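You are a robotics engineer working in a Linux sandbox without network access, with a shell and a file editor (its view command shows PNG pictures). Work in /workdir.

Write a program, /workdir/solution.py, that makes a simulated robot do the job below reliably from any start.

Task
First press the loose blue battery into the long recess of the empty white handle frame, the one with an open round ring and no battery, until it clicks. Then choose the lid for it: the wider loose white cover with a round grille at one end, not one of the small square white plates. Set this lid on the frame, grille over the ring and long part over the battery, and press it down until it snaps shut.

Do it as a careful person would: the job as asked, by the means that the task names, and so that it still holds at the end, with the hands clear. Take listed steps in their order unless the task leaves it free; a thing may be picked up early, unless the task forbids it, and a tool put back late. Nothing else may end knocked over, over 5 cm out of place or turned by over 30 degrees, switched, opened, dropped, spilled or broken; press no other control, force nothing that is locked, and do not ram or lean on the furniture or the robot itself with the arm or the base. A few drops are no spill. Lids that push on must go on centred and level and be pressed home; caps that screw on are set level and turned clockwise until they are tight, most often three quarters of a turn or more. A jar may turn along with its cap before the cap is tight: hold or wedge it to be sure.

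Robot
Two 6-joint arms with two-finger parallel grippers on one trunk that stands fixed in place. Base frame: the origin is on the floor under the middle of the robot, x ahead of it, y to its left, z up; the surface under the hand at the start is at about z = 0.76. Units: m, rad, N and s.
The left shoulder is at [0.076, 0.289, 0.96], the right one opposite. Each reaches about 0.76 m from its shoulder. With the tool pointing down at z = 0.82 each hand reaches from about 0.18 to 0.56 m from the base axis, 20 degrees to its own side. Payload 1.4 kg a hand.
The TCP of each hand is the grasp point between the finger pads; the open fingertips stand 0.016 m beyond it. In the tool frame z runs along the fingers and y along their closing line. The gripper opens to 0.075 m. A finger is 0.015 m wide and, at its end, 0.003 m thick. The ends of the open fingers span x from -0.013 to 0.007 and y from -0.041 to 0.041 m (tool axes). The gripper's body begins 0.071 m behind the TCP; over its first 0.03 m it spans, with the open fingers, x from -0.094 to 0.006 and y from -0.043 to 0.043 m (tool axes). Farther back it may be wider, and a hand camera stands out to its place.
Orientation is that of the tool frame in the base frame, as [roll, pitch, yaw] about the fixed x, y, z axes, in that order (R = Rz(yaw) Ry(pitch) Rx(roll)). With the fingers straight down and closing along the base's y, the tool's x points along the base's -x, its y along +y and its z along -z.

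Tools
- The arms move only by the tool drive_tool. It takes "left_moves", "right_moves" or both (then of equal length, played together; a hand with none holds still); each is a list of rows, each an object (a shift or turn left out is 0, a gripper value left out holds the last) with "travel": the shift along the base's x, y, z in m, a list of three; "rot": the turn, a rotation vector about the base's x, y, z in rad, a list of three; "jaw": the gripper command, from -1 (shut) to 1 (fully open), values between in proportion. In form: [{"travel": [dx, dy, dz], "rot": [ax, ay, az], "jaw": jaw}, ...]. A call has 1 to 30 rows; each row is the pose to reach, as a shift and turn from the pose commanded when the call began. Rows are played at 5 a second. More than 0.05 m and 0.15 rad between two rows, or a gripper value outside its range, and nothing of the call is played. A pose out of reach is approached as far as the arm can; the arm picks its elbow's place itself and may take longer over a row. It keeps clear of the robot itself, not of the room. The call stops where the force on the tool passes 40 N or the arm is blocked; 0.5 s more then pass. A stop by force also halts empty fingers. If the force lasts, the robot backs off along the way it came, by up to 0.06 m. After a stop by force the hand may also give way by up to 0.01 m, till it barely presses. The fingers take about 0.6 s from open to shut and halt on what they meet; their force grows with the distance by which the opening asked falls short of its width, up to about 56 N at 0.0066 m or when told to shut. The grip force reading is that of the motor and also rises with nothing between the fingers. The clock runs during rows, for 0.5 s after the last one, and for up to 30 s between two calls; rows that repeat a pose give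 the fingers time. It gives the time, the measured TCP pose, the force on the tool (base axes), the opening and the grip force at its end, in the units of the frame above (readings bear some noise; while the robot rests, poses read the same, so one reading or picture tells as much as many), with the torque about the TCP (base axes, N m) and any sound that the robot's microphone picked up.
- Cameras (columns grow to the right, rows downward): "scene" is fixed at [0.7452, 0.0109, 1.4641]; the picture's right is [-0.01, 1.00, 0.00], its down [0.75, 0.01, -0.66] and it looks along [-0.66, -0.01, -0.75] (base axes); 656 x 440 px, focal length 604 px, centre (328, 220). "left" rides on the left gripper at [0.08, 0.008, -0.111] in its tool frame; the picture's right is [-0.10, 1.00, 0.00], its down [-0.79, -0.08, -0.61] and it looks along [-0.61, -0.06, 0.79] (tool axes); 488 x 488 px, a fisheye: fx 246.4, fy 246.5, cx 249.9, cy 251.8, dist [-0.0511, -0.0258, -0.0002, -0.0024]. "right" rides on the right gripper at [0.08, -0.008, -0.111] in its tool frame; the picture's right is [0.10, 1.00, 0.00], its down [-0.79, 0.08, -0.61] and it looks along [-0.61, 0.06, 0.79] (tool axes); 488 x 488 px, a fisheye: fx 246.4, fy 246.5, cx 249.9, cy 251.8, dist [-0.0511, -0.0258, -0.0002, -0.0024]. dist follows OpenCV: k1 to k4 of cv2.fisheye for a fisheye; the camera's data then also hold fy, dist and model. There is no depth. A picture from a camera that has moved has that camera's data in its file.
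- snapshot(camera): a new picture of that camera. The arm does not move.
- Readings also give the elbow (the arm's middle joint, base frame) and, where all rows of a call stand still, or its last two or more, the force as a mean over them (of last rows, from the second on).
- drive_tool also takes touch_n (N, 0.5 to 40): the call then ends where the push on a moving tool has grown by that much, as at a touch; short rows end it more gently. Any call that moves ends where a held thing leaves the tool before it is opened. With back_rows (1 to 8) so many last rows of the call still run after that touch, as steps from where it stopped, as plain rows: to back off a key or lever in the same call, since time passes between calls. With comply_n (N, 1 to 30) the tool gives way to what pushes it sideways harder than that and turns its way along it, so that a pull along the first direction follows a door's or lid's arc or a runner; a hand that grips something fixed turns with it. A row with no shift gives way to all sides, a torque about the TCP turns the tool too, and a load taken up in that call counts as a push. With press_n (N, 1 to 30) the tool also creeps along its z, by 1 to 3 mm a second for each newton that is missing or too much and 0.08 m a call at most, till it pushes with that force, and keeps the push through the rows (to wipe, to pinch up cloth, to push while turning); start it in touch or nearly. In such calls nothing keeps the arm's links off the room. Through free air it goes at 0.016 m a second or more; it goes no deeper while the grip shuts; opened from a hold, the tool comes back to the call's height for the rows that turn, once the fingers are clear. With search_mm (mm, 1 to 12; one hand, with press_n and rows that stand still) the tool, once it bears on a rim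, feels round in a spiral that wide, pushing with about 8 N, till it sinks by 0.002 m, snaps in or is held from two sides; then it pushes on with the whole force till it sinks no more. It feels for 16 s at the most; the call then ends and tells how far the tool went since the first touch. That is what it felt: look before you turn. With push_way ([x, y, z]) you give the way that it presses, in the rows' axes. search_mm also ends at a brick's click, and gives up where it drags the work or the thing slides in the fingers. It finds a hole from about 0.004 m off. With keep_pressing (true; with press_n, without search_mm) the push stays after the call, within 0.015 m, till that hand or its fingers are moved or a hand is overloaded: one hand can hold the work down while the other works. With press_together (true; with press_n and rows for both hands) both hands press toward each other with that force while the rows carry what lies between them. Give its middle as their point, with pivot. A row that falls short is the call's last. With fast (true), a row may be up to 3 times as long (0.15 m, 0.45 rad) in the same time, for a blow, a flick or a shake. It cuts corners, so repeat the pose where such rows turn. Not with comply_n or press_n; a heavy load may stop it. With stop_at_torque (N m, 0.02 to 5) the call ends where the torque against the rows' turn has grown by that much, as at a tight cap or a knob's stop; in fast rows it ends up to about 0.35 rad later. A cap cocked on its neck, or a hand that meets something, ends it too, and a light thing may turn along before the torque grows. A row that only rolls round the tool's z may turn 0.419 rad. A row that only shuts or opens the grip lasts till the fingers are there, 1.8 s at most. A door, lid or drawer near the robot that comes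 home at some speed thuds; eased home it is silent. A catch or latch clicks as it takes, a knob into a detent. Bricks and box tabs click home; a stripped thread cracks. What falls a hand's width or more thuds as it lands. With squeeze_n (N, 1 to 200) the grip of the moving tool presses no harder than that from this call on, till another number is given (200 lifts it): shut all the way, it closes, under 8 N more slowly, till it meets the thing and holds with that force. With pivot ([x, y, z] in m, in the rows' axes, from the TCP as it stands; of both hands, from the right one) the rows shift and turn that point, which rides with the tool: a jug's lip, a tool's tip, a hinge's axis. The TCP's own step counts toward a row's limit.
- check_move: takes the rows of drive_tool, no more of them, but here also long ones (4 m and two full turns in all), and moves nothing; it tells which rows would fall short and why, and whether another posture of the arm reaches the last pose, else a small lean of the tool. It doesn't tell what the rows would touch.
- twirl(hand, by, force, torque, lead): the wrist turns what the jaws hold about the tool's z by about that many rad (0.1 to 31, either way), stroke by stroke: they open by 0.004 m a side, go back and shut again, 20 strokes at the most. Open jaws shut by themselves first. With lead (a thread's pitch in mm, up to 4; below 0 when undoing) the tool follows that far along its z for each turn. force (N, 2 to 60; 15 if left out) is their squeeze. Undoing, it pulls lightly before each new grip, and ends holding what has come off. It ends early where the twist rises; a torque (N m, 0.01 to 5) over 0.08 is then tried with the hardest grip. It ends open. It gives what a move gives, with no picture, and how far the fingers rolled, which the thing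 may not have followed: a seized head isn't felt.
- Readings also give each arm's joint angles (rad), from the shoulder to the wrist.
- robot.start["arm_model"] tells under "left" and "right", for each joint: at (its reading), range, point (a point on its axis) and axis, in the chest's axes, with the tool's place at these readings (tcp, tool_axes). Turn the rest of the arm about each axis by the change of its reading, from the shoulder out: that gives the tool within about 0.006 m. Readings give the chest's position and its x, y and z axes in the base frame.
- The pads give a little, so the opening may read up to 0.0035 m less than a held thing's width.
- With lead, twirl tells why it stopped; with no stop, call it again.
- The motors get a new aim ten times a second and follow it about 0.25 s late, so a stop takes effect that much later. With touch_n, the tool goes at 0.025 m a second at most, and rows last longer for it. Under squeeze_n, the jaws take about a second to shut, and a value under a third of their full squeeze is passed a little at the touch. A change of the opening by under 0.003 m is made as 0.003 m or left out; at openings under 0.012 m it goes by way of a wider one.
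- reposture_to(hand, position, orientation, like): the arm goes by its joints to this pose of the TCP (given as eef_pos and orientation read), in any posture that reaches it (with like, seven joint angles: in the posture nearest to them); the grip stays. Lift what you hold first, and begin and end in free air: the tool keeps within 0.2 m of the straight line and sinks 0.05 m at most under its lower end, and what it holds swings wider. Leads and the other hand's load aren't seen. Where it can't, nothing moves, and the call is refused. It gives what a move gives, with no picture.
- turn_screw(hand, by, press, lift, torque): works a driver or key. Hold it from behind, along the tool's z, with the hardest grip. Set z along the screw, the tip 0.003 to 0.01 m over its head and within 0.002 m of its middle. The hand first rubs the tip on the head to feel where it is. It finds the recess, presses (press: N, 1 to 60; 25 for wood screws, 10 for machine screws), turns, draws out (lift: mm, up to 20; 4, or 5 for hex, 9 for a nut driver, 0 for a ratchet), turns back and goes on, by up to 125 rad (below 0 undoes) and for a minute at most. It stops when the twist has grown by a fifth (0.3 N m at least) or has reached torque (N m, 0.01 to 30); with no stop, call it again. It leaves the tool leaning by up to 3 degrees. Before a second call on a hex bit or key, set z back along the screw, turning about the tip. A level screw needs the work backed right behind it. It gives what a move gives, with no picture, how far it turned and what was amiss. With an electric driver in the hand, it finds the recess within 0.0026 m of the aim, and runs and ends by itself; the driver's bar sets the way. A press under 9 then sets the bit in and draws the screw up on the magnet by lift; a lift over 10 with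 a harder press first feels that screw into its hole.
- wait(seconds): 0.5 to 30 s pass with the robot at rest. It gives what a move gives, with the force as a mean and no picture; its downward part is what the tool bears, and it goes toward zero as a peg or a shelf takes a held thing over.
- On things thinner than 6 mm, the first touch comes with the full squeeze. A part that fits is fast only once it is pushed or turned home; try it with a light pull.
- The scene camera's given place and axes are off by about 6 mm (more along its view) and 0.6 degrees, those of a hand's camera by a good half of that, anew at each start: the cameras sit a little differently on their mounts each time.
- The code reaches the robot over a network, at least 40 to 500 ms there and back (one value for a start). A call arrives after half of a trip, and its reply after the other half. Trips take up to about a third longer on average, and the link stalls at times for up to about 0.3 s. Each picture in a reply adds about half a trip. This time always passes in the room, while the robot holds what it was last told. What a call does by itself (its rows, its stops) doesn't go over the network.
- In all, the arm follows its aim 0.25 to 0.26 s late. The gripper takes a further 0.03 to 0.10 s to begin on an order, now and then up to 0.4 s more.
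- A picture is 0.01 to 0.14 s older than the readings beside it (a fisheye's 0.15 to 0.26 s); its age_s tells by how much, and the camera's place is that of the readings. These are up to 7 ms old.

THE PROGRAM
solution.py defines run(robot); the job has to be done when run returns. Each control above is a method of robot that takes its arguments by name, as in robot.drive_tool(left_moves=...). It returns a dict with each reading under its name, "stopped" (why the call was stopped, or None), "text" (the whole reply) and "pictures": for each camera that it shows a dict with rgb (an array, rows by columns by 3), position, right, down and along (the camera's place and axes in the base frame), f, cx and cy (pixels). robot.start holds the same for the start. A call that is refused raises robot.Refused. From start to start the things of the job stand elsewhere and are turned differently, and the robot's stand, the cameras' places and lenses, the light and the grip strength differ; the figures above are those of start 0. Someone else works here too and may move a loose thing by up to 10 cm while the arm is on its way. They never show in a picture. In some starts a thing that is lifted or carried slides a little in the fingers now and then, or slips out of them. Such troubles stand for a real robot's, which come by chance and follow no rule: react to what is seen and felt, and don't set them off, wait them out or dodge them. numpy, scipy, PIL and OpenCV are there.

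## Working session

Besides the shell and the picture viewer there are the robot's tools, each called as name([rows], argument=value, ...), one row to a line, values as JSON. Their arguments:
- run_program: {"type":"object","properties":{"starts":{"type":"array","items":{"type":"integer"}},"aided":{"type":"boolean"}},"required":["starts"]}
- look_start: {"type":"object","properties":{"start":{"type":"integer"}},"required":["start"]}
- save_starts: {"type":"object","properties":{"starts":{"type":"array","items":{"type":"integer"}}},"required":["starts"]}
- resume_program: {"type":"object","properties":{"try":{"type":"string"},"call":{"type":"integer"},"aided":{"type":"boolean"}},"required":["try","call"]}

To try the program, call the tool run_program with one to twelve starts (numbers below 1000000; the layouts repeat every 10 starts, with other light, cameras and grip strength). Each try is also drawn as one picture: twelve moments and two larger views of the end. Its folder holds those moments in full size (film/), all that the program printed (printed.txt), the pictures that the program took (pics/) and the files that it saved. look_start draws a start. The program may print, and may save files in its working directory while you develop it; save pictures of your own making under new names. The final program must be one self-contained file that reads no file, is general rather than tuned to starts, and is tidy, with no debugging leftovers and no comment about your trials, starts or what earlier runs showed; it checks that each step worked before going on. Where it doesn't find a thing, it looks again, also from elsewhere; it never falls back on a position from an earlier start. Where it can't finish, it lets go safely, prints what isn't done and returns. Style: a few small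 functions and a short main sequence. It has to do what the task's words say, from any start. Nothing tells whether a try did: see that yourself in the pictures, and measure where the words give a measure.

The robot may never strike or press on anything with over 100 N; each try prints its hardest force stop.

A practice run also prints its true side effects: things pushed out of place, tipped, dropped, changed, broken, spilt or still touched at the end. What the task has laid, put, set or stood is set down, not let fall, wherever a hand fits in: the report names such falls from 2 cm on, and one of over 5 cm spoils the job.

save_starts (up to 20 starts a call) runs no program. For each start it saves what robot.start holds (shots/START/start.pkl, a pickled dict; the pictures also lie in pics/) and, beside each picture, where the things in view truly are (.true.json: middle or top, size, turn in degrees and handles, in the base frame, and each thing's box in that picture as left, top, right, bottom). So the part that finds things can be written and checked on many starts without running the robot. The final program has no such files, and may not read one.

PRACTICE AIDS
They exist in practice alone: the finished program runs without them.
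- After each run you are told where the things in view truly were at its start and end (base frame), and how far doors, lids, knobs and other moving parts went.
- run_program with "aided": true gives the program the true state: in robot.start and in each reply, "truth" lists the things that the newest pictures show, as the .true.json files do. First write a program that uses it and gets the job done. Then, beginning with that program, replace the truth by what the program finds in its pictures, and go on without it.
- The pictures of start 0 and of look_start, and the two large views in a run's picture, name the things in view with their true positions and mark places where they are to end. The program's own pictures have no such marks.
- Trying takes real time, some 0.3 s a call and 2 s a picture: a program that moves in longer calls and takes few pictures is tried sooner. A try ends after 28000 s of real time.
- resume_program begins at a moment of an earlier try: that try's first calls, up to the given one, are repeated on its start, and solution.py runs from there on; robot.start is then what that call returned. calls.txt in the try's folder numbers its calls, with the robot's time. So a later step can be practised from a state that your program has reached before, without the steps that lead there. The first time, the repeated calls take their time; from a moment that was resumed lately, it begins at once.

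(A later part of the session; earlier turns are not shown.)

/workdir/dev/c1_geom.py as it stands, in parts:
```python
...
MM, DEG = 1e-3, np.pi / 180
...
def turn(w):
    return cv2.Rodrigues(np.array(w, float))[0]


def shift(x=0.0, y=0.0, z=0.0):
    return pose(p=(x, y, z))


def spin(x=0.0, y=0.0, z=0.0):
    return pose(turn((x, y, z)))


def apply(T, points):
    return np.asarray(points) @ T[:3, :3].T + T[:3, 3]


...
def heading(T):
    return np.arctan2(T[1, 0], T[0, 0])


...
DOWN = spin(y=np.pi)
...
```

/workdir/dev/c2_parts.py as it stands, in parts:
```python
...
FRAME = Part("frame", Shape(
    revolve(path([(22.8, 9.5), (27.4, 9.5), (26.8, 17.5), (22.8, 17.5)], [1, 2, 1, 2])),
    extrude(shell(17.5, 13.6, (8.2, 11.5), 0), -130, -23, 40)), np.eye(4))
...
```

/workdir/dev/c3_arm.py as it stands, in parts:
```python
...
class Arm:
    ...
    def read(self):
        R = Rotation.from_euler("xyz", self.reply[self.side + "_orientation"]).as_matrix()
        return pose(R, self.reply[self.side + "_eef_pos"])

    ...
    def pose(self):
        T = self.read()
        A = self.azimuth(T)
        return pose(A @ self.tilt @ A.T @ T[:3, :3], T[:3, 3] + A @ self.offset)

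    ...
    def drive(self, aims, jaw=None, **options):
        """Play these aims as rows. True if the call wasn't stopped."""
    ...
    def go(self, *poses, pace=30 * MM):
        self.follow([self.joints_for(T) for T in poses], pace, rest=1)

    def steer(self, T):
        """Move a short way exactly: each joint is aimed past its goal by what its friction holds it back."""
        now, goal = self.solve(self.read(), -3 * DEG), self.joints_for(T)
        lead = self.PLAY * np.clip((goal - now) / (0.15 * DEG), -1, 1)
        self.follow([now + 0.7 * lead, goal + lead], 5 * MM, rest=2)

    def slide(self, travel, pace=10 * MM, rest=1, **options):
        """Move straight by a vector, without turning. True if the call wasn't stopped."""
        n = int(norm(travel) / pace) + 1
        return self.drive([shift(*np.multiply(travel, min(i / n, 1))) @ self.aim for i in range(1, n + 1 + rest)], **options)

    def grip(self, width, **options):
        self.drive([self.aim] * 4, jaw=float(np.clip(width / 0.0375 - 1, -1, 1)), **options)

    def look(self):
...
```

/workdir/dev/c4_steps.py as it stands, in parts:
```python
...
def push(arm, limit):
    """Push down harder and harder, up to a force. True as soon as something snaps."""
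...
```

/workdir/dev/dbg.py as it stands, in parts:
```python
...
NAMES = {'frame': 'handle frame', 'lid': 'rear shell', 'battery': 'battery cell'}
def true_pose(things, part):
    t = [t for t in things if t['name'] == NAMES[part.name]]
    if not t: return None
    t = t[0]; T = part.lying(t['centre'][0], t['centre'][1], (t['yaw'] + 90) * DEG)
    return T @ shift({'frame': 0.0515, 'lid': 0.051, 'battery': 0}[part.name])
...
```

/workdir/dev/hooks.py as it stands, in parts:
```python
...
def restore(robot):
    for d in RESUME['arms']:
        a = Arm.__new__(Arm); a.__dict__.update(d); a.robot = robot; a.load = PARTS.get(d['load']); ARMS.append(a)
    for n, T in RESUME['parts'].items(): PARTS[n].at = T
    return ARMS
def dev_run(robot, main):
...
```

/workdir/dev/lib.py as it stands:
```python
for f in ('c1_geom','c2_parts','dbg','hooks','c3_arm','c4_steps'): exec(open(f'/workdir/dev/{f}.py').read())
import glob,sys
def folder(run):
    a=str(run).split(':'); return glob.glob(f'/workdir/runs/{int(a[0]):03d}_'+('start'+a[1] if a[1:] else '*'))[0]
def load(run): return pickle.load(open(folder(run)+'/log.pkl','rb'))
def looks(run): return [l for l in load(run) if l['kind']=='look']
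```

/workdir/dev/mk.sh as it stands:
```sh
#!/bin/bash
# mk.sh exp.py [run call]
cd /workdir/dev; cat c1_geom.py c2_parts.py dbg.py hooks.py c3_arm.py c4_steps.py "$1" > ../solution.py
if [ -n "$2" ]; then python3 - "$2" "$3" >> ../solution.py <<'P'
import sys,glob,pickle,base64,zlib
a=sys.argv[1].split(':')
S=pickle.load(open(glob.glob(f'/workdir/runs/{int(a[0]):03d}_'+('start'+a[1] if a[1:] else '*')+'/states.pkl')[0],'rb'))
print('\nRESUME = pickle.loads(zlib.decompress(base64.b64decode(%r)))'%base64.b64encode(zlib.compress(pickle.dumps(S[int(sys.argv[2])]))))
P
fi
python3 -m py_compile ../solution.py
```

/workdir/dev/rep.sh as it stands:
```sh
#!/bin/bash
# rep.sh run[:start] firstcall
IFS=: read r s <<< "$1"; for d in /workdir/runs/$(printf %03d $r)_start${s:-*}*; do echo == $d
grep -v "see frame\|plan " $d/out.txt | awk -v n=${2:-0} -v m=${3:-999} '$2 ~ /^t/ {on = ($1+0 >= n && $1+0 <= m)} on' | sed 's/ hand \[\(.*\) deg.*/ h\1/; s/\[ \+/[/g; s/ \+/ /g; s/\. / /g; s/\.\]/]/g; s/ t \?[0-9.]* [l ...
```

```bash
cd /workdir; dev/rep.sh 21 22 46; dev/rep.sh 20:14 30 60 | tail -22
```

```text
== /workdir/runs/021_start13

 23 off[-2 0 -6] F[3 -3 -0] w16.9 F[318 3] 180 b[-80.5 -1 29 ] y0 t4 z18 rel [-80.7 0.1 28.2 | -0.7 -3.7 -0.2] h 1.3 -0.2 11.0 | -14.5 0.2 -179.2
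 25 off[-1 -1 3] F[-4 2 0] w16.9 F[318 3] 180 b[-81.5 -1 22 ] y0 t5 z10 rel [-81.7 -0.0 21.9 | -0.5 -4.0 0.5] h 1.0 -0.1 10.7 | 14.5 -0.2 179.3
 27 off[-2 -1 4] F[-5 2 1] w16.9 F[318 3] 180 b[-86.5 -1 20 ] y0 t6 z7 rel [-87.5 0.1 20.4 | -0.3 -5.3 0.3] h 1.1 -0.0 10.6 | 14.9 -0.2 179.1
 29 off[-4 -1 -4] F[2 -3 -1] w16.9 F[320 4] 180 b[-86.5 1 19 ] y0 t6 z6 rel [-87.4 0.2 19.4 | -0.2 -4.8 0.6] h 1.2 -0.1 10.9 | 14.8 -0.3 179.0
 31 off[-2 -1 3] F[-6 4 1] w16.9 F[320 4] 180 b[-87.5 -0 19 ] y-1 t6 z6 rel [-87.7 0.3 18.8 | -0.3 -5.6 0.4] h 1.4 -0.1 11.0 | 15.1 -0.2 179.1
 33 off[-2 -1 -2] F[5 -3 1] w16.9 F[322 5] 179 b[-86.5 -0.6 19 ] y0 t4 z8 rel [-87.3 0.2 19.7 | 0.3 -3.1 0.2] h 1.2 -0.1 10.8 | 14.9 -0.2 179.2
 35 off[-1 -1 -2] F[4 -2 -0] w22.0 F[322 4] 179 b[-87.5 -0.6 19 ] y0 t5 z8
 36 off[-2 2 -9] F[-0 1 -2] w22.0 F[322 4] 180 b[-86.5 -0 19 ] y-1 t5 z8
 37 off[-2 2 -9] F[-0 -1 -2] w10.1 F[322 4] 180 b[-86.5 -0 19 ] y-1 t5 z8
 38 off[1 -1 4] F[-2 1 1] w10.1 F[322 4] 180 b[-86.5 -0 19 ] y-1 t5 z8
 40 off[-2 0 -3] F[3 -4 -0] w10.1 F[322 4] 180 b[-86.5 1 18 ] y-1 t11 z7
 42 off[2 -2 13] F[-0 -1 4] w10.1 F[322 4] 180 b[-86.5 1 17 ] y-1 t11 z6
 43 off[2 -2 18] F[-2 2 6] w10.1 F[322 3] 180 b[-86.5 -0 17 ] y-1 t11 z6
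 44 off[1 -2 21] F[-0 0 7] w10.1 F[322 3] 180 b[-86.5 -0 13 ] y-2 t12 z1
 45 off[2 -2 24] F[-1 0 8] w10.4 ['heard: snap'] F[322 3] 180 b[-86.5 -0 11 ] y-1 t12 z0
 46 off[1 -3 32] F[-5 3 10] w10.4 F[322 3] 180 b[-86.5 -0 11 ] y-1 t12 z0

== /workdir/runs/020_start14

 30 off[-2 2 -5] F[-1 1 -2] w10.1 F[209 55] 173 b[-86.7 -0.3 19 ] y0 t3 z8
 31 off[1 1 1] F[-2 3 -1] w10.1 F[209 55] 173 b[-86.7 -0.3 19 ] y0 t3 z8
 33 off[4 -2 7] F[3 -1 2] w10.1 F[209 55] 173 b[-86.7 -0.3 18 ] y-1 t5 z7
 35 off[4 -2 12] F[-1 2 5] w10.1 F[209 55] 173 b[-86.7 -0.3 17 ] y-1 t7 z6
 36 off[4 -2 17] F[-2 2 9] w10.1 F[209 55] 173 b[-86.8 0.7 16 ] y-1 t8 z5
 37 off[4 -2 19] F[-1 1 9] w10.4 ['heard: snap'] F[209 54] 173 b[-86.7 -0.3 12 ] y-1 t8 z1
 38 off[-3 3 -6] F[-2 4 -3] w10.1 F[209 54] 173 b[-86.7 -0.3 13 ] y-1 t8 z1
SNAP True
```

```bash
cd /workdir; cat > dev/e16.py <<'E'


def run(robot):
    dev_run(robot, main)

def rel(arm):
    th = arm.reply['truth']; F = true_pose(th, FRAME)
    t = [t for t in th if t['name'] == 'rear shell'][0]
    return F, apply(inv(F), t['centre']) * 1000, (t['yaw'] + 90 - heading(F) / DEG + 90) % 180 - 90

def main(robot):
    arms = restore(robot); arm = arms[1]
    arm.slide([0, 0, 0.0001])
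    for z in 42, 42, 39, 37, 35, 33, 31, 29, 27, 25:
        for k in range(3):
            F, c, yaw = rel(arm)
            d = np.array([-50, 0, z]) - c
            if k and abs(d[:2]).max() < 1.1: break
            arm.steer(shift(*(F[:3, :3] @ d * MM)) @ arm.pose())
    print('SNAP', push(arm, 25)); arm.look()
E
bash dev/mk.sh e16.py 21 69
```

```text
(no output)
```

resume_program(try="021_start13", call=69, aided=true)

```text
start 13: the program ran to its end; ended at 132 s after 29 calls; force stops 0; side effects: shell is still touched; picture: runs/026_start13/film.png
truly, at the start (base frame, m): handle frame middle [0.369, 0.003, 0.771], turned 90.0 degrees; rear shell middle [0.387, -0.2, 0.779], turned 90.0 degrees; battery cell middle [0.335, 0.17, 0.769], turned 90.0 degrees; screw tray middle [0.619, 0.028, 0.773], turned 94.0 degrees; screw tray middle [0.638, 0.115, 0.773], turned 96.0 degrees; driver bit middle [0.623, 0.315, 0.778], turned to 0.0 degrees (shut 0.0, open 360.0); vane wheel middle [0.438, 0.47, 0.783], turned to 0.0 degrees (shut 0.0, open 360.0); fan rotor middle [0.588, -0.422, 0.793], turned to 0.0 degrees (shut 0.0, open 360.0); motor housing middle [0.588, -0.422, 0.773], turned -135.0 degrees
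truly, at the end (base frame, m): handle frame middle [0.375, 0.004, 0.773], turned 90.0 degrees; rear shell middle [0.376, 0.005, 0.787], turned 89.0 degrees; battery cell middle [0.409, 0.004, 0.776], turned 87.0 degrees; vane wheel middle [0.438, 0.47, 0.783], turned to 0.0 degrees (shut 0.0, open 360.0); screw tray middle [0.619, 0.028, 0.773], turned 94.0 degrees; screw tray middle [0.638, 0.115, 0.773], turned 96.0 degrees; air speed tester middle [0.497, 0.508, 0.778], turned 90.0 degrees; cell charger plug middle [0.438, 0.66, 0.83], turned 90.0 degrees; driver bit middle [0.623, 0.315, 0.778], turned to 0.0 degrees (shut 0.0, open 360.0); cell charger cord middle [0.484, 0.7, 0.769]
truly, parts that move: driver bit turns from 0 (shut) to 360 (open) degrees: 0 at the start, 0 to 0 on the way, 0 at the end; vane wheel turns from 0 (shut) to 360 (open) degrees: 0 at the start, 0 to 0 on the way, 0 at the end; fan rotor turns from 0 (shut) to 360 (open) degrees: 0 at the start, 0 to 0 on the way, 0 at the end; driver lever turns from 0 (shut) to 7 (open) degrees: -0 at the start, -0 to -0 on the way, -0 at the end
SNAP False
```

```bash
cd /workdir; NOB=1 dev/rep.sh 26
```

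```text
== /workdir/runs/026_start13

 70 off[1 -1 5] F[-1 -2 1] w58.7 F[322 3] 180 r[-49.5 2 45 ] y-1 t1 z21
 71 off[-0 -1 3] F[-1 -2 -0] w58.7 F[322 3] 180 r[-49.5 0 42 ] y-1 t1 z17
 72 off[-1 -0 1] F[1 -0 0] w58.7 F[322 3] 180 r[-49.5 0 42 ] y-1 t1 z17
 73 off[0 1 4] F[1 0 1] w58.7 F[322 3] 180 r[-49.5 1 37 ] y-1 t1 z13
 74 off[-1 -0 3] F[-2 -3 1] w58.7 F[322 3] 180 r[-48.5 1 36 ] y-1 t1 z12
 75 off[-1 -1 2] F[-2 -4 0] w58.7 F[322 3] 180 r[-48.5 2 36 ] y-1 t1 z12
 76 off[-1 -1 2] F[-3 -5 2] w58.7 F[322 3] 180 r[-49.5 1 36 ] y-1 t1 z11
 77 off[-1 -1 2] F[-2 -4 -0] w58.7 F[322 3] 180 r[-48.5 2 33 ] y-1 t1 z9
 78 off[-1 -2 1] F[-3 -4 -0] w58.7 F[322 3] 180 r[-48.5 2 33 ] y-1 t1 z8
 79 off[-0 -1 2] F[-2 -4 -0] w58.7 F[322 3] 180 r[-49.5 1 34 ] y-1 t1 z9
 80 off[-0 -1 2] F[-3 -4 0] w58.7 F[322 3] 180 r[-49.5 1 32 ] y-1 t2 z6
 81 off[0 -0 4] F[-1 -1 1] w58.7 F[322 3] 180 r[-49.5 0 32 ] y-1 t1 z6
 82 off[2 2 7] F[-4 -5 2] w58.7 F[322 3] 180 r[-50.5 0 30 ] y-1 t1 z5
 83 off[3 2 9] F[1 1 3] w58.7 F[322 3] 180 r[-50.5 0 30 ] y-1 t2 z5
 84 off[4 2 9] F[-1 1 4] w58.7 F[322 3] 180 r[-51.5 0 30 ] y-1 t2 z3
 85 off[4 2 10] F[3 4 4] w58.7 F[322 3] 180 r[-51.5 0 29 ] y-1 t2 z2
 86 off[4 2 10] F[4 3 5] w58.7 F[322 4] 180 r[-51.5 0 29 ] y-1 t2 z2
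 87 off[5 2 15] F[2 3 7] w58.7 F[322 4] 180 r[-52.5 0 29 ] y-1 t3 z2
 88 off[5 2 21] F[2 4 7] w58.7 F[324 4] 180 r[-51.5 0 29 ] y-1 t3 z1
 89 off[5 2 24] F[-0 2 10] w58.7 F[323 5] 179 r[-52.5 -0 27 ] y0 t3 z-1
 90 off[4 2 29] F[1 0 12] w58.7 F[323 5] 179 r[-52.5 -0 27 ] y0 t3 z-1
 91 off[4 2 34] F[0 -0 14] w58.7 F[323 5] 179 r[-52.5 -1 27 ] y0 t3 z-2
 92 off[5 1 40] F[-1 -1 18] w58.7 F[323 5] 179 r[-52.5 -1 27 ] y0 t3 z-2
 93 off[5 1 45] F[-2 -1 19] w58.7 F[323 5] 179 r[-52.5 -1 27 ] y0 t3 z-2
 94 off[5 2 51] F[-2 -3 22] w58.7 F[322 4] 180 r[-52.5 -1 27 ] y-1 t3 z-2
 95 off[5 1 56] F[-5 -3 24] w58.7 F[324 4] 180 r[-51.5 -1 27 ] y-1 t3 z-2
 96 off[5 1 62] F[-6 -4 27] w58.7 F[324 4] 180 r[-51.5 -1 27 ] y-1 t4 z-2
SNAP False
```

```bash
cd /workdir; cat > dev/e17.py <<'E'


def run(robot):
    dev_run(robot, main)

def main(robot):
    arms = restore(robot); arm = arms[1]
    arm.slide([0, 0, 0.08])
    for k, (p, pitch, yaw, roll) in enumerate((((0.56, -0.02, 1.25), 50, 15, 0), ((0.56, -0.02, 1.25), 90, 15, 0), ((0.56, -0.02, 1.25), 80, 25, 60))):
        R = turn((0, 0, yaw * DEG)) @ turn((0, pitch * DEG, 0)) @ turn((0, 0, roll * DEG))
        try: r = robot.reposture_to(hand='right', position=list(p), orientation=Rotation.from_matrix(R).as_euler('xyz').tolist())
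        except robot.Refused as e: print('Ref', e); continue
        rgb = robot.snapshot(camera='scene')['pictures']['scene']['rgb']
        cv2.imwrite(f'under{k}.png', rgb[..., ::-1])
E
bash dev/mk.sh e17.py 21 69
```

```text
(no output)
```

resume_program(try="021_start13", call=69, aided=true)

```text
start 13: the program ran to its end; ended at 100 s after 7 calls; force stops 0; side effects: shell tipped; shell is still touched; picture: runs/027_start13/film.png
truly, at the start (base frame, m): handle frame middle [0.369, 0.003, 0.771], turned 90.0 degrees; rear shell middle [0.387, -0.2, 0.779], turned 90.0 degrees; battery cell middle [0.335, 0.17, 0.769], turned 90.0 degrees; screw tray middle [0.619, 0.028, 0.773], turned 94.0 degrees; screw tray middle [0.638, 0.115, 0.773], turned 96.0 degrees; driver bit middle [0.623, 0.315, 0.778], turned to 0.0 degrees (shut 0.0, open 360.0); vane wheel middle [0.438, 0.47, 0.783], turned to 0.0 degrees (shut 0.0, open 360.0); fan rotor middle [0.588, -0.422, 0.793], turned to 0.0 degrees (shut 0.0, open 360.0); motor housing middle [0.588, -0.422, 0.773], turned -135.0 degrees
truly, at the end (base frame, m): handle frame middle [0.373, 0.003, 0.771], turned 90.0 degrees; rear shell middle [0.61, -0.061, 1.226], turned 39.0 degrees; vane wheel middle [0.438, 0.47, 0.783], turned to 0.0 degrees (shut 0.0, open 360.0); air speed tester middle [0.497, 0.508, 0.778], turned 90.0 degrees; battery cell middle [0.408, 0.003, 0.771], turned 89.0 degrees
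truly, parts that move: driver bit turns from 0 (shut) to 360 (open) degrees: 0 at the start, 0 to 0 on the way, 0 at the end; vane wheel turns from 0 (shut) to 360 (open) degrees: 0 at the start, 0 to 0 on the way, 0 at the end; fan rotor turns from 0 (shut) to 360 (open) degrees: 0 at the start, 0 to 0 on the way, 0 at the end
solution.py:758: UserWarning: Gimbal lock detected. Setting third angle to zero since it is not possible to uniquely determine all angles.
  dev_run(robot, main)
Ref it found no way there; nothing moved
```

```bash
cd /workdir; python3 -c "
import cv2,glob,numpy as np
ims=[cv2.resize(cv2.imread(f),None,fx=1.45,fy=1.45,interpolation=cv2.INTER_CUBIC) for f in sorted(glob.glob('runs/027*/under*.png'))]
while len(ims)<4: ims.append(ims[0]*0)
cv2.imwrite('pics/m0.png',np.vstack([np.hstack(ims[:2]),np.hstack(ims[2:])]))"
```

```text
(no output)
```

View /workdir/pics/m0.png

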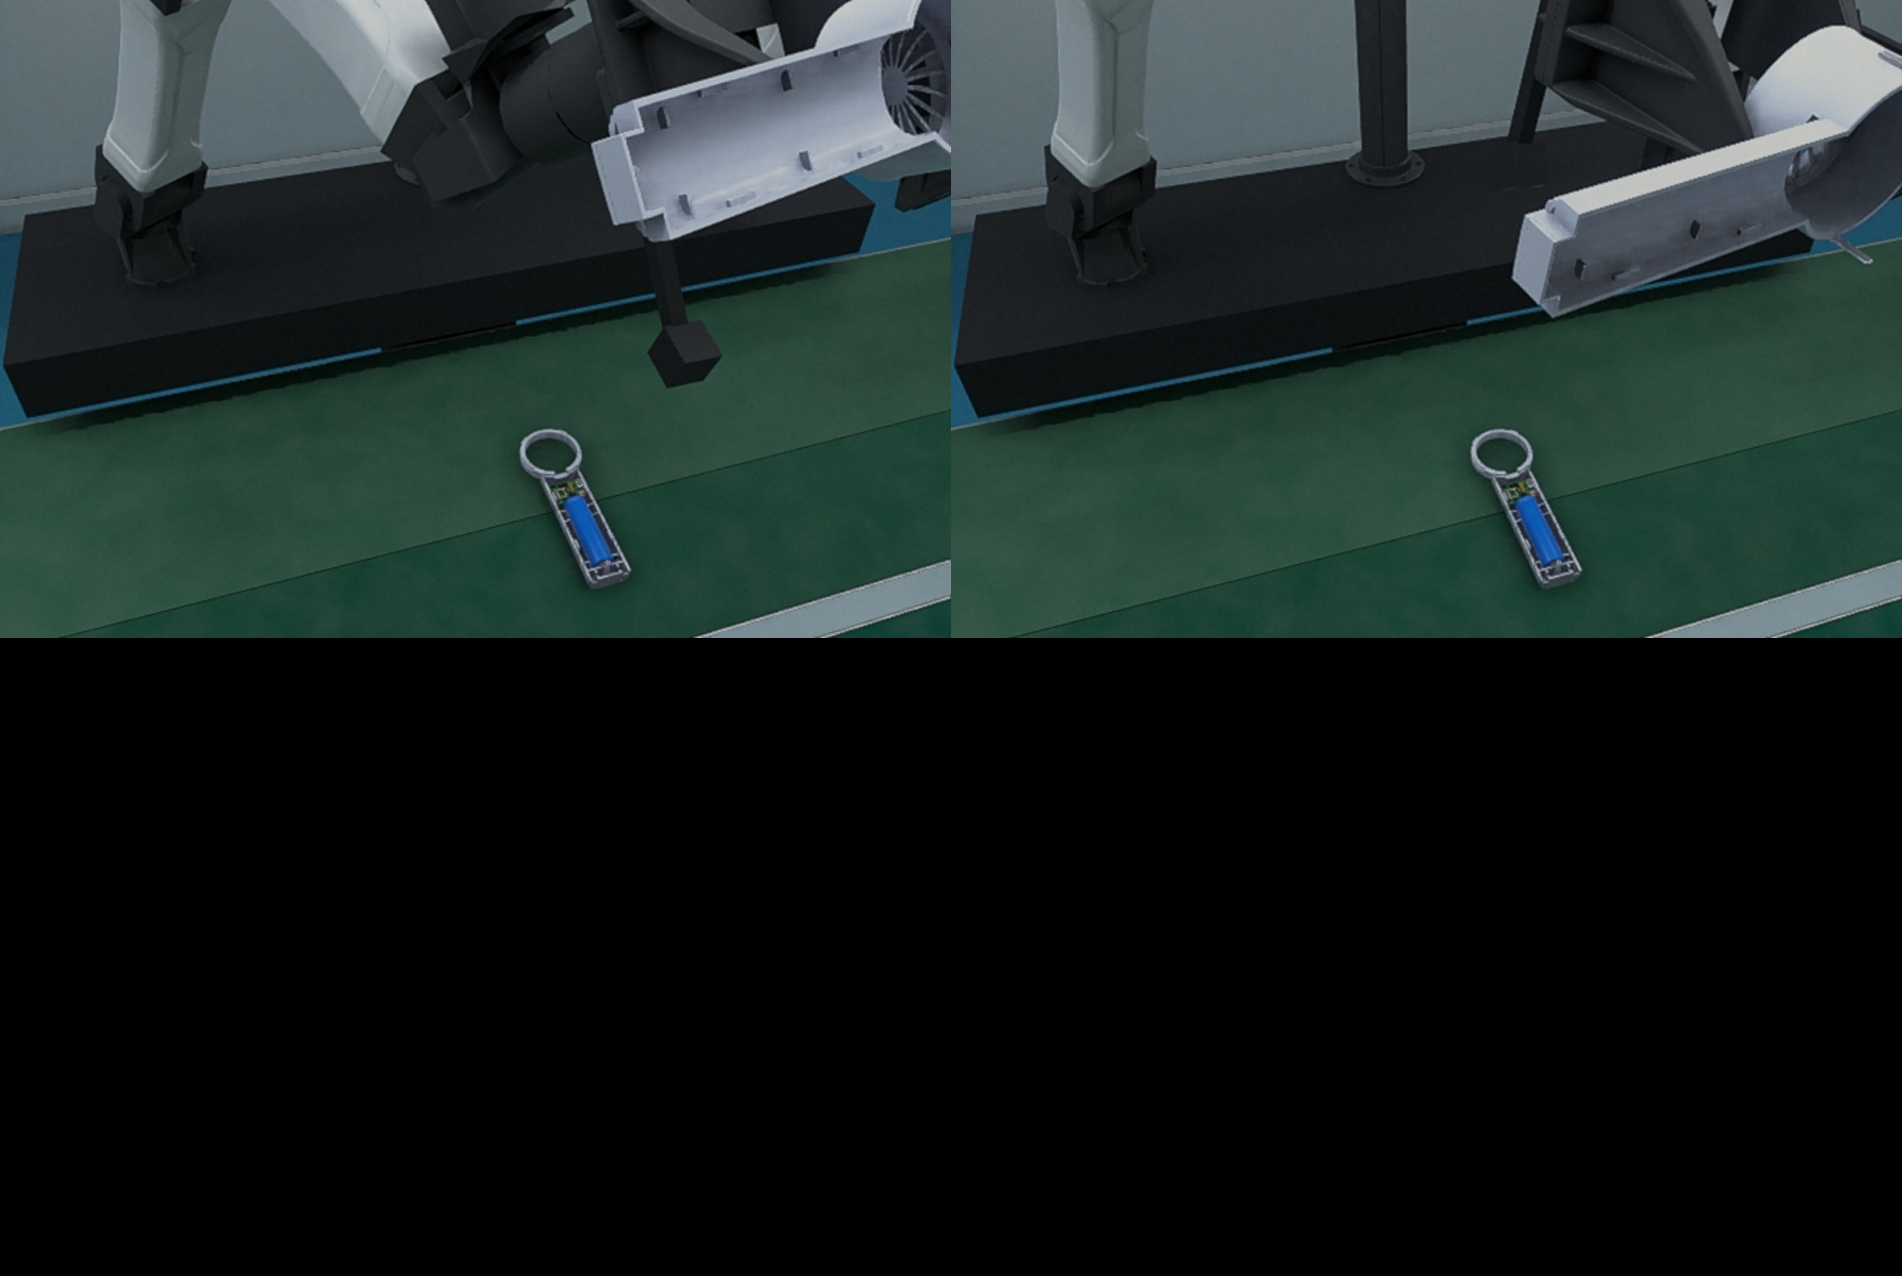

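```bash
cd /workdir; python3 -c "
import cv2,glob,numpy as np
ims=[cv2.resize(cv2.imread(f)[0:230,376:656],None,fx=3.4,fy=3.4,interpolation=cv2.INTER_CUBIC) for f in sorted(glob.glob('runs/027*/under*.png'))]
cv2.imwrite('pics/m0.png',np.hstack(ims))"
```

```text
(no output)
```

View /workdir/pics/m0.png

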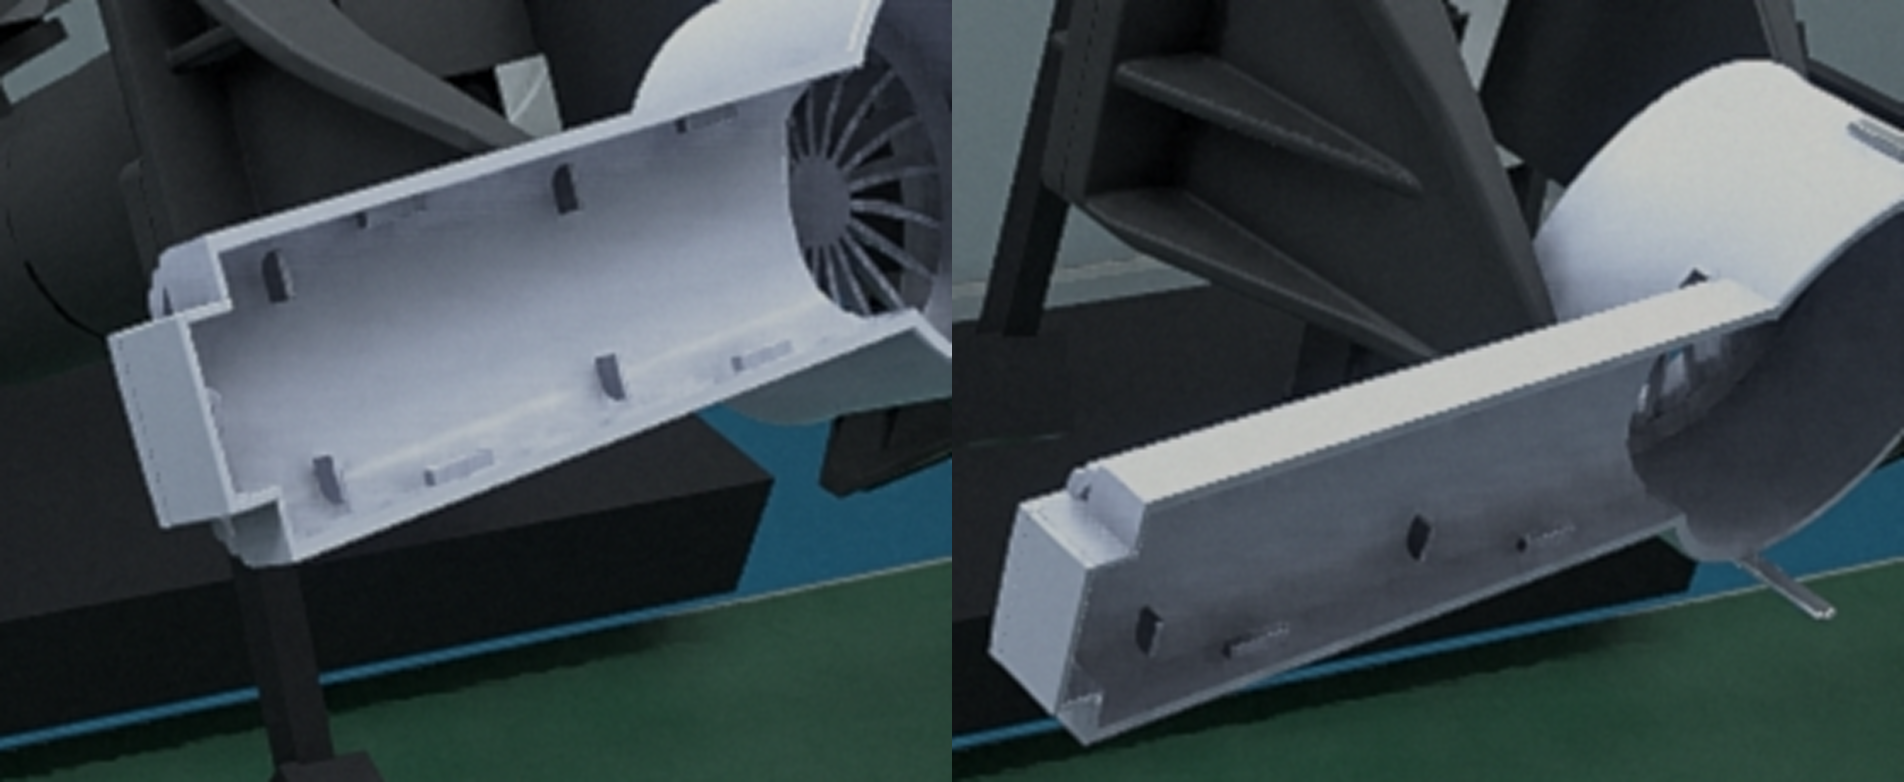

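```bash
cd /workdir; python3 - <<'P'
exec(open('/workdir/dev/lib.py').read())
for run,sl in (23,slice(-4,None)),(21,slice(-16,None)),(26,slice(-16,None,2)):
    print(run)
    d=[l for l in load(run) if l['kind']=='drive']
    for l in d[sl]:
        print(' | '.join('%s %s y%s t%s %s'%(t['name'][:1],t['centre'],t['yaw'],t['tilt'],t['foot_top_z']) for n in NAMES.values() for t in l['reply']['truth'] if t['name']==n))
P
```

```text
23
h [0.378, 0.004, 0.771] y89.0 t0 [0.76, 0.781] | r [0.377, 0.003, 0.784] y89.0 t0 [0.759, 0.808]
h [0.379, 0.004, 0.771] y89.0 t0 [0.76, 0.781] | r [0.377, 0.003, 0.784] y89.0 t0 [0.76, 0.809]
h [0.379, 0.003, 0.771] y89.0 t0 [0.76, 0.781] | r [0.378, 0.004, 0.79] y89.0 t0 [0.765, 0.814]
h [0.379, 0.003, 0.771] y89.0 t0 [0.76, 0.781] | r [0.376, 0.002, 0.794] y89.0 t0 [0.77, 0.819]
21
h [0.373, 0.008, 0.774] y90.0 t20 [0.755, 0.793] | r [0.371, 0.005, 0.796] y89.0 t2 [0.771, 0.822] | b [0.408, 0.007, 0.774] y89.0 t32 [0.762, 0.787]
h [0.373, 0.003, 0.771] y90.0 t0 [0.76, 0.781] | r [0.369, 0.006, 0.797] y89.0 t2 [0.772, 0.823] | b [0.408, 0.003, 0.771] y89.0 t12 [0.76, 0.782]
h [0.373, 0.003, 0.771] y90.0 t0 [0.76, 0.781] | r [0.368, 0.004, 0.79] y90.0 t2 [0.764, 0.816] | b [0.408, 0.003, 0.771] y89.0 t12 [0.76, 0.782]
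h [0.374, 0.003, 0.771] y90.0 t0 [0.76, 0.781] | r [0.372, 0.003, 0.789] y90.0 t2 [0.763, 0.815] | b [0.408, 0.003, 0.771] y89.0 t13 [0.76, 0.782]
h [0.374, 0.004, 0.771] y90.0 t0 [0.76, 0.781] | r [0.372, 0.004, 0.785] y89.0 t2 [0.76, 0.811] | b [0.408, 0.004, 0.771] y89.0 t13 [0.76, 0.782]
h [0.374, 0.004, 0.771] y90.0 t0 [0.76, 0.781] | r [0.372, 0.004, 0.785] y89.0 t2 [0.76, 0.811] | b [0.408, 0.004, 0.771] y89.0 t13 [0.76, 0.782]
h [0.374, 0.004, 0.771] y89.0 t1 [0.76, 0.782] | r [0.372, 0.004, 0.785] y89.0 t2 [0.76, 0.811] | b [0.408, 0.004, 0.771] y89.0 t13 [0.76, 0.782]
h [0.374, 0.004, 0.771] y89.0 t0 [0.76, 0.782] | r [0.372, 0.003, 0.784] y89.0 t0 [0.76, 0.809] | b [0.408, 0.003, 0.771] y88.0 t13 [0.76, 0.782]
h [0.374, 0.004, 0.771] y89.0 t0 [0.759, 0.782] | r [0.372, 0.003, 0.784] y89.0 t0 [0.76, 0.809] | b [0.408, 0.003, 0.772] y88.0 t13 [0.761, 0.783]
h [0.374, 0.004, 0.771] y89.0 t1 [0.759, 0.782] | r [0.372, 0.003, 0.784] y89.0 t0 [0.76, 0.809] | b [0.409, 0.003, 0.772] y88.0 t13 [0.761, 0.783]
h [0.374, 0.004, 0.771] y89.0 t1 [0.759, 0.782] | r [0.372, 0.003, 0.784] y89.0 t0 [0.76, 0.809] | b [0.409, 0.003, 0.772] y88.0 t13 [0.761, 0.783]
h [0.374, 0.004, 0.771] y89.0 t1 [0.759, 0.782] | r [0.372, 0.003, 0.784] y89.0 t0 [0.76, 0.809] | b [0.409, 0.003, 0.772] y88.0 t13 [0.761, 0.783]
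h [0.374, 0.004, 0.771] y89.0 t1 [0.759, 0.782] | r [0.372, 0.003, 0.784] y89.0 t1 [0.76, 0.809] | b [0.409, 0.003, 0.772] y88.0 t13 [0.761, 0.783]
h [0.374, 0.004, 0.771] y89.0 t1 [0.759, 0.782] | r [0.372, 0.003, 0.785] y89.0 t1 [0.76, 0.809] | b [0.409, 0.003, 0.772] y88.0 t13 [0.761, 0.783]
h [0.374, 0.004, 0.771] y89.0 t0 [0.76, 0.781] | r [0.373, 0.004, 0.784] y89.0 t0 [0.759, 0.808] | b [0.409, 0.003, 0.771] y88.0 t13 [0.76, 0.782]
h [0.374, 0.004, 0.771] y89.0 t0 [0.76, 0.781] | r [0.373, 0.004, 0.784] y89.0 t0 [0.759, 0.808] | b [0.409, 0.003, 0.771] y88.0 t13 [0.76, 0.782]
26
h [0.373, 0.003, 0.771] y90.0 t0 [0.76, 0.781] | r [0.371, 0.003, 0.792] y89.0 t1 [0.766, 0.817] | b [0.408, 0.003, 0.771] y89.0 t12 [0.76, 0.782]
h [0.374, 0.003, 0.771] y90.0 t0 [0.76, 0.781] | r [0.373, 0.003, 0.79] y89.0 t2 [0.765, 0.816] | b [0.409, 0.003, 0.771] y89.0 t13 [0.76, 0.782]
h [0.374, 0.003, 0.771] y90.0 t0 [0.76, 0.781] | r [0.374, 0.003, 0.789] y89.0 t2 [0.762, 0.816] | b [0.409, 0.003, 0.771] y89.0 t13 [0.76, 0.782]
h [0.374, 0.004, 0.771] y90.0 t1 [0.759, 0.782] | r [0.375, 0.004, 0.789] y89.0 t3 [0.762, 0.817] | b [0.409, 0.003, 0.771] y89.0 t13 [0.76, 0.782]
h [0.374, 0.004, 0.772] y89.0 t4 [0.756, 0.788] | r [0.375, 0.004, 0.787] y89.0 t3 [0.759, 0.814] | b [0.409, 0.003, 0.775] y88.0 t14 [0.762, 0.788]
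h [0.374, 0.004, 0.772] y89.0 t5 [0.755, 0.789] | r [0.375, 0.005, 0.787] y89.0 t3 [0.758, 0.815] | b [0.409, 0.003, 0.776] y88.0 t14 [0.762, 0.789]
h [0.374, 0.004, 0.772] y89.0 t5 [0.755, 0.789] | r [0.375, 0.005, 0.787] y89.0 t3 [0.758, 0.815] | b [0.409, 0.004, 0.776] y88.0 t13 [0.762, 0.789]
h [0.375, 0.004, 0.772] y90.0 t5 [0.755, 0.79] | r [0.375, 0.005, 0.787] y89.0 t3 [0.758, 0.816] | b [0.409, 0.004, 0.776] y88.0 t13 [0.763, 0.79]
```

```bash
cd /workdir; cat > dev/e18.py <<'E'


def run(robot):
    dev_run(robot, main)

def tr(arm):
    print('    ', ' | '.join('%s %s y%s t%s %s'%(t['name'][:1],t['centre'],t['yaw'],t['tilt'],t['foot_top_z']) for n in NAMES.values() for t in arm.reply['truth'] if t['name']==n))

def main(robot):
    arms = restore(robot); arm = arms[1]
    arm.steer(arm.pose()); tr(arm)
    arm.grip(0.075); tr(arm); arm.go(shift(z=0.05) @ arm.pose()); arm.look(); tr(arm)
    F = FRAME.at
    hand = pose((inv(F) @ arm.pose())[:3, :3])
    arm.grip(0.0)
    top = lambda x, h: F @ shift(x * MM, 0, h * MM) @ hand @ shift(0.002, 0, -0.016)
    x = -60
    arm.go(top(x, 70)); arm.go(top(x, 46)); arm.look(); arm.steer(top(x, 34))
    for i in range(12):
        arm.slide([0, 0, -0.006], pace=4 * MM, rest=2); tr(arm)
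        if arm.snapped: break
    print('SNAP', arm.snapped); arm.look()
    arm.go(top(x, 70)); tr(arm)
E
bash dev/mk.sh e18.py 26 84
```

```text
(no output)
```

resume_program(try="026_start13", call=84, aided=true)

```text
start 13: the program ran to its end; ended at 144 s after 24 calls; force stops 0; side effects: none; picture: runs/028_start13/film.png
truly, at the start (base frame, m): handle frame middle [0.369, 0.003, 0.771], turned 90.0 degrees; rear shell middle [0.387, -0.2, 0.779], turned 90.0 degrees; battery cell middle [0.335, 0.17, 0.769], turned 90.0 degrees; screw tray middle [0.619, 0.028, 0.773], turned 94.0 degrees; screw tray middle [0.638, 0.115, 0.773], turned 96.0 degrees; driver bit middle [0.623, 0.315, 0.778], turned to 0.0 degrees (shut 0.0, open 360.0); vane wheel middle [0.438, 0.47, 0.783], turned to 0.0 degrees (shut 0.0, open 360.0); fan rotor middle [0.588, -0.422, 0.793], turned to 0.0 degrees (shut 0.0, open 360.0); motor housing middle [0.588, -0.422, 0.773], turned -135.0 degrees
truly, at the end (base frame, m): handle frame middle [0.378, 0.003, 0.771], turned 90.0 degrees; rear shell middle [0.379, 0.003, 0.785], turned 90.0 degrees; battery cell middle [0.413, 0.003, 0.771], turned 89.0 degrees; screw tray middle [0.619, 0.028, 0.773], turned 94.0 degrees; vane wheel middle [0.438, 0.47, 0.783], turned to 0.0 degrees (shut 0.0, open 360.0); screw tray middle [0.638, 0.115, 0.773], turned 96.0 degrees; air speed tester middle [0.497, 0.508, 0.778], turned 90.0 degrees; fan rotor middle [0.745, -0.123, 0.793], turned to 0.0 degrees (shut 0.0, open 360.0); motor housing middle [0.745, -0.123, 0.773], turned 142.0 degrees; driver bit middle [0.623, 0.315, 0.778], turned to 0.0 degrees (shut 0.0, open 360.0)
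truly, parts that move: driver bit turns from 0 (shut) to 360 (open) degrees: 0 at the start, 0 to 0 on the way, 0 at the end; vane wheel turns from 0 (shut) to 360 (open) degrees: 0 at the start, 0 to 0 on the way, 0 at the end; fan rotor turns from 0 (shut) to 360 (open) degrees: 0 at the start, 0 to 0 on the way, 0 at the end
SNAP False
```

```bash
cd /workdir; NOB=1 dev/rep.sh 28
```

```text
== /workdir/runs/028_start13

 85 off[0 -0 1] F[1 2 0] w58.7 F[322 3] 180 r[-51.5 0 30 ] y-1 t2 z3
 h [0.374, 0.003, 0.771] y90.0 t0 [0.76, 0.781] | r [0.374, 0.003, 0.79] y89.0 t2 [0.763, 0.816] | b [0.409, 0.003, 0.771] y89.0 t13 [0.76, 0.782]
 86 off[-0 0 1] F[1 0 0] w74.9 F[322 3] 180 r[-51.5 -1 25 ] y0 t2 z-1
 h [0.374, 0.003, 0.771] y90.0 t0 [0.76, 0.781] | r [0.374, 0.004, 0.785] y90.0 t2 [0.759, 0.812] | b [0.409, 0.003, 0.771] y89.0 t13 [0.76, 0.782]
 87 off[-0 -2 -5] F[1 0 -1] w74.9 F[322 3] 180 r[-51.5 -1 25 ] y0 t2 z-1
 h [0.374, 0.003, 0.771] y90.0 t0 [0.76, 0.781] | r [0.374, 0.004, 0.785] y90.0 t2 [0.759, 0.812] | b [0.409, 0.003, 0.771] y89.0 t13 [0.76, 0.782]
 89 off[-0 -2 -3] F[0 1 -0] w0.0 F[322 3] 180 r[-51.5 -1 25 ] y0 t2 z-1
 90 off[-1 1 3] F[-4 -4 -1] w0.0 F[322 3] 180 r[-51.5 -1 25 ] y0 t2 z-1
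 91 off[-0 3 6] F[0 1 2] w0.0 F[322 3] 180 r[-51.5 -1 25 ] y0 t2 z-1
 93 off[-2 2 4] F[-2 -3 1] w0.0 F[322 3] 180 r[-51.5 -1 25 ] y0 t2 z-1
 94 off[0 3 8] F[-1 -0 2] w0.0 F[322 3] 180 r[-51.5 -1 25 ] y0 t2 z-1
 h [0.374, 0.003, 0.771] y90.0 t0 [0.76, 0.781] | r [0.374, 0.004, 0.785] y90.0 t2 [0.759, 0.812] | b [0.409, 0.003, 0.771] y89.0 t13 [0.76, 0.782]
 95 off[0 3 13] F[-0 2 5] w0.0 F[322 3] 180 r[-51.5 -1 25 ] y0 t2 z-1
 h [0.374, 0.003, 0.771] y90.0 t0 [0.76, 0.781] | r [0.374, 0.004, 0.785] y90.0 t2 [0.759, 0.812] | b [0.409, 0.003, 0.771] y89.0 t13 [0.76, 0.782]
 96 off[1 3 18] F[3 4 8] w0.0 F[322 3] 180 r[-52.5 -1 25 ] y0 t2 z-2
 h [0.374, 0.003, 0.77] y90.0 t0 [0.76, 0.781] | r [0.375, 0.004, 0.785] y90.0 t2 [0.758, 0.811] | b [0.409, 0.003, 0.771] y89.0 t13 [0.76, 0.782]
 97 off[1 3 24] F[-0 2 9] w0.0 F[322 3] 180 r[-52.5 -1 25 ] y0 t2 z-2
 h [0.374, 0.003, 0.77] y90.0 t0 [0.76, 0.781] | r [0.375, 0.004, 0.785] y90.0 t2 [0.758, 0.811] | b [0.409, 0.003, 0.771] y89.0 t13 [0.76, 0.782]
 98 off[1 3 29] F[1 2 11] w0.0 F[324 3] 180 r[-51.5 -1 25 ] y0 t2 z-2
 h [0.375, 0.003, 0.77] y90.0 t0 [0.76, 0.781] | r [0.375, 0.004, 0.785] y90.0 t2 [0.758, 0.811] | b [0.409, 0.003, 0.771] y89.0 t13 [0.76, 0.782]
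 99 off[1 3 35] F[2 3 13] w0.0 F[324 3] 180 r[-52.5 0 25 ] y0 t2 z-2
 h [0.375, 0.003, 0.77] y90.0 t0 [0.76, 0.781] | r [0.376, 0.003, 0.785] y90.0 t2 [0.758, 0.811] | b [0.41, 0.003, 0.771] y89.0 t13 [0.76, 0.782]
100 off[2 3 40] F[-4 -1 15] w0.0 F[324 3] 180 r[-52.5 0 25 ] y0 t2 z-2
 h [0.375, 0.003, 0.77] y90.0 t0 [0.76, 0.781] | r [0.376, 0.003, 0.785] y90.0 t2 [0.758, 0.811] | b [0.41, 0.003, 0.771] y89.0 t13 [0.76, 0.782]
101 off[2 3 46] F[-2 -1 17] w0.0 F[324 3] 180 r[-52.5 0 25 ] y0 t2 z-2
 h [0.376, 0.003, 0.77] y90.0 t0 [0.76, 0.781] | r [0.377, 0.003, 0.785] y90.0 t2 [0.758, 0.811] | b [0.41, 0.003, 0.771] y89.0 t13 [0.76, 0.782]
102 off[3 4 52] F[-4 -2 17] w0.0 F[324 3] 180 r[-53.5 0 25 ] y0 t2 z-2
 h [0.376, 0.003, 0.77] y90.0 t0 [0.76, 0.781] | r [0.378, 0.003, 0.785] y90.0 t2 [0.758, 0.811] | b [0.411, 0.003, 0.771] y89.0 t13 [0.76, 0.782]
103 off[3 4 57] F[-5 -4 21] w0.0 F[324 3] 180 r[-54.5 0 25 ] y0 t2 z-2
 h [0.376, 0.003, 0.77] y90.0 t0 [0.76, 0.781] | r [0.379, 0.003, 0.785] y90.0 t2 [0.758, 0.811] | b [0.411, 0.003, 0.771] y89.0 t13 [0.76, 0.782]
104 off[4 4 63] F[-4 -2 22] w0.0 F[326 3] 180 r[-54.5 -1 25 ] y0 t2 z-2
 h [0.377, 0.003, 0.77] y90.0 t0 [0.76, 0.781] | r [0.38, 0.004, 0.785] y90.0 t2 [0.758, 0.811] | b [0.412, 0.003, 0.771] y89.0 t13 [0.76, 0.782]
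105 off[5 4 68] F[-4 -2 25] w0.0 F[326 3] 180 r[-55.5 -1 25 ] y0 t2 z-2
 h [0.377, 0.003, 0.77] y90.0 t0 [0.76, 0.781] | r [0.381, 0.004, 0.785] y90.0 t2 [0.758, 0.811] | b [0.412, 0.003, 0.771] y89.0 t13 [0.76, 0.782]
SNAP False
107 off[-1 -1 -11] F[1 1 -2] w0.0 F[326 3] 180 r[-52.5 0 25 ] y0 t2 z-1
 h [0.378, 0.003, 0.771] y90.0 t0 [0.76, 0.781] | r [0.379, 0.003, 0.785] y90.0 t2 [0.759, 0.812] | b [0.413, 0.003, 0.771] y89.0 t13 [0.76, 0.782]
```

```bash
cd /workdir; cat > dev/e19.py <<'E'


def run(robot):
    dev_run(robot, main)

def tr(arm):
    print('    ', ' | '.join('%s %s y%s t%s %s'%(t['name'][:1],t['centre'],t['yaw'],t['tilt'],t['foot_top_z']) for n in NAMES.values() for t in arm.reply['truth'] if t['name']==n))

def main(robot):
    arms = restore(robot); L, R = arms
    F = FRAME.at
    R.grip(0.0); L.grip(0.0)
    def top(arm, x, h):
        s = 1 if arm is L else -1
        return shift(*apply(F, [x * MM, 0, h * MM])) @ spin(x=-s * 28 * DEG) @ DOWN @ shift(0.0, 0, -0.016)
    R.go(shift(z=0.02) @ R.pose(), top(R, -50, 80)); R.go(top(R, -50, 42)); R.look(); R.steer(top(R, -50, 28))
    L.go(shift(y=0.1) @ top(L, -95, 80), top(L, -95, 50)); L.look(); L.steer(top(L, -95, 28))
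    for n in 10, 20, 30:
        for arm in R, L:
            arm.drive([arm.aim] * 15, press_n=n, keep_pressing=True, push_way=[0, 0, -1]); tr(arm)
            print('SNAP', n, arm.snapped, arm.reply['left_contact_force'], arm.reply['right_contact_force'], arm.stop)
            if arm.snapped: return
E
bash dev/mk.sh e19.py 21 92
```

```text
(no output)
```

resume_program(try="021_start13", call=92, aided=true)

```text
start 13: the program ran to its end; ended at 146 s after 12 calls; force stops 0; side effects: shell is still touched; picture: runs/029_start13/film.png
truly, at the start (base frame, m): handle frame middle [0.369, 0.003, 0.771], turned 90.0 degrees; rear shell middle [0.387, -0.2, 0.779], turned 90.0 degrees; battery cell middle [0.335, 0.17, 0.769], turned 90.0 degrees; screw tray middle [0.619, 0.028, 0.773], turned 94.0 degrees; screw tray middle [0.638, 0.115, 0.773], turned 96.0 degrees; driver bit middle [0.623, 0.315, 0.778], turned to 0.0 degrees (shut 0.0, open 360.0); vane wheel middle [0.438, 0.47, 0.783], turned to 0.0 degrees (shut 0.0, open 360.0); fan rotor middle [0.588, -0.422, 0.793], turned to 0.0 degrees (shut 0.0, open 360.0); motor housing middle [0.588, -0.422, 0.773], turned -135.0 degrees
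truly, at the end (base frame, m): handle frame middle [0.375, 0.007, 0.77], turned 88.0 degrees; rear shell middle [0.374, 0.007, 0.783], turned 88.0 degrees; fan button middle [0.361, 0.024, 0.768], slid to -0.0 (shut 0.0, open 0.001); screw tray middle [0.638, 0.115, 0.773], turned 96.0 degrees; driver bit middle [0.623, 0.315, 0.778], turned to 0.0 degrees (shut 0.0, open 360.0); fan rotor middle [0.745, -0.123, 0.793], turned to 0.0 degrees (shut 0.0, open 360.0); motor housing middle [0.745, -0.123, 0.773], turned 142.0 degrees; driver lever middle [0.719, 0.347, 0.802], turned to -0.0 degrees (shut 0.0, open 7.0)
truly, parts that move: driver bit turns from 0 (shut) to 360 (open) degrees: 0 at the start, 0 to 0 on the way, 0 at the end; vane wheel turns from 0 (shut) to 360 (open) degrees: 0 at the start, 0 to 0 on the way, 0 at the end; fan rotor turns from 0 (shut) to 360 (open) degrees: 0 at the start, 0 to 0 on the way, 0 at the end; fan button slides from 0 (shut) to 1 (open) mm: -0 at the start, -0 to -0 on the way, -0 at the end; driver lever turns from 0 (shut) to 7 (open) degrees: -0 at the start, -0 to -0 on the way, -0 at the end
SNAP 10 False [-3.5, 1.5, 0.8] [-2.0, -4.3, 11.9] None
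SNAP 10 True [-4.4, 4.6, 11.1] [-2.8, -4.8, 12.4] None
```

```bash
cd /workdir; NOB=1 dev/rep.sh 29
```

```text
== /workdir/runs/029_start13

 93 off[-2 -2 -6] F[1 1 -1] w0.0 F[323 5] 179 r[-50.5 0 24 ] y0 t0 z-1
 94 off[2 0 -2] F[0 0 -0] w0.0 F[323 5] 179 r[-50.5 0 24 ] y0 t0 z-1
 95 off[0 -1 -5] F[3 2 0] w0.0 F[323 5] 179 r[-50.5 0 24 ] y0 t0 z-1
 96 off[1 1 4] F[-0 0 1] w0.0 F[323 5] 179 r[-50.5 0 24 ] y0 t0 z-1
 98 off[1 3 13] F[-2 -2 4] w0.0 F[323 5] 179 r[-50.5 -1 24 ] y0 t1 z-1
 99 off[-3 2 2] F[-6 3 1] w0.0 F[323 5] 179 r[-50.5 -1 24 ] y0 t1 z-1
101 off[-2 1 4] F[-4 1 2] w0.0 F[323 6] 179 r[-50.5 0 24 ] y0 t1 z-1
102 off[1 5 10] F[-2 -4 12] w0.0 {'press_n': 10, 'keep_pressing': True, 'push_way': [0, 0, -1]} ['right_still pressing with: 10'] F[324 7] 179 r[-49.5 -1 24 ] y0 t1 z-1
 h [0.375, 0.006, 0.77] y89.0 t0 [0.76, 0.781] | r [0.373, 0.007, 0.784] y89.0 t1 [0.759, 0.809]
SNAP 10 False [-3.5, 1.5, 0.8] [-2.0, -4.3, 11.9] None
103 off[-1 -0 0] F[-4 5 11] w0.0 {'press_n': 10, 'keep_pressing': True, 'push_way': [0, 0, -1]} ['left_still pressing with: 10', 'right_still pressing with: F[324 9] 178 r[-50.5 0 23 ] y0 t1 z-2
 h [0.375, 0.007, 0.77] y88.0 t0 [0.76, 0.781] | r [0.374, 0.007, 0.783] y88.0 t1 [0.758, 0.808]
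SNAP 10 True [-4.4, 4.6, 11.1] [-2.8, -4.8, 12.4] None
```

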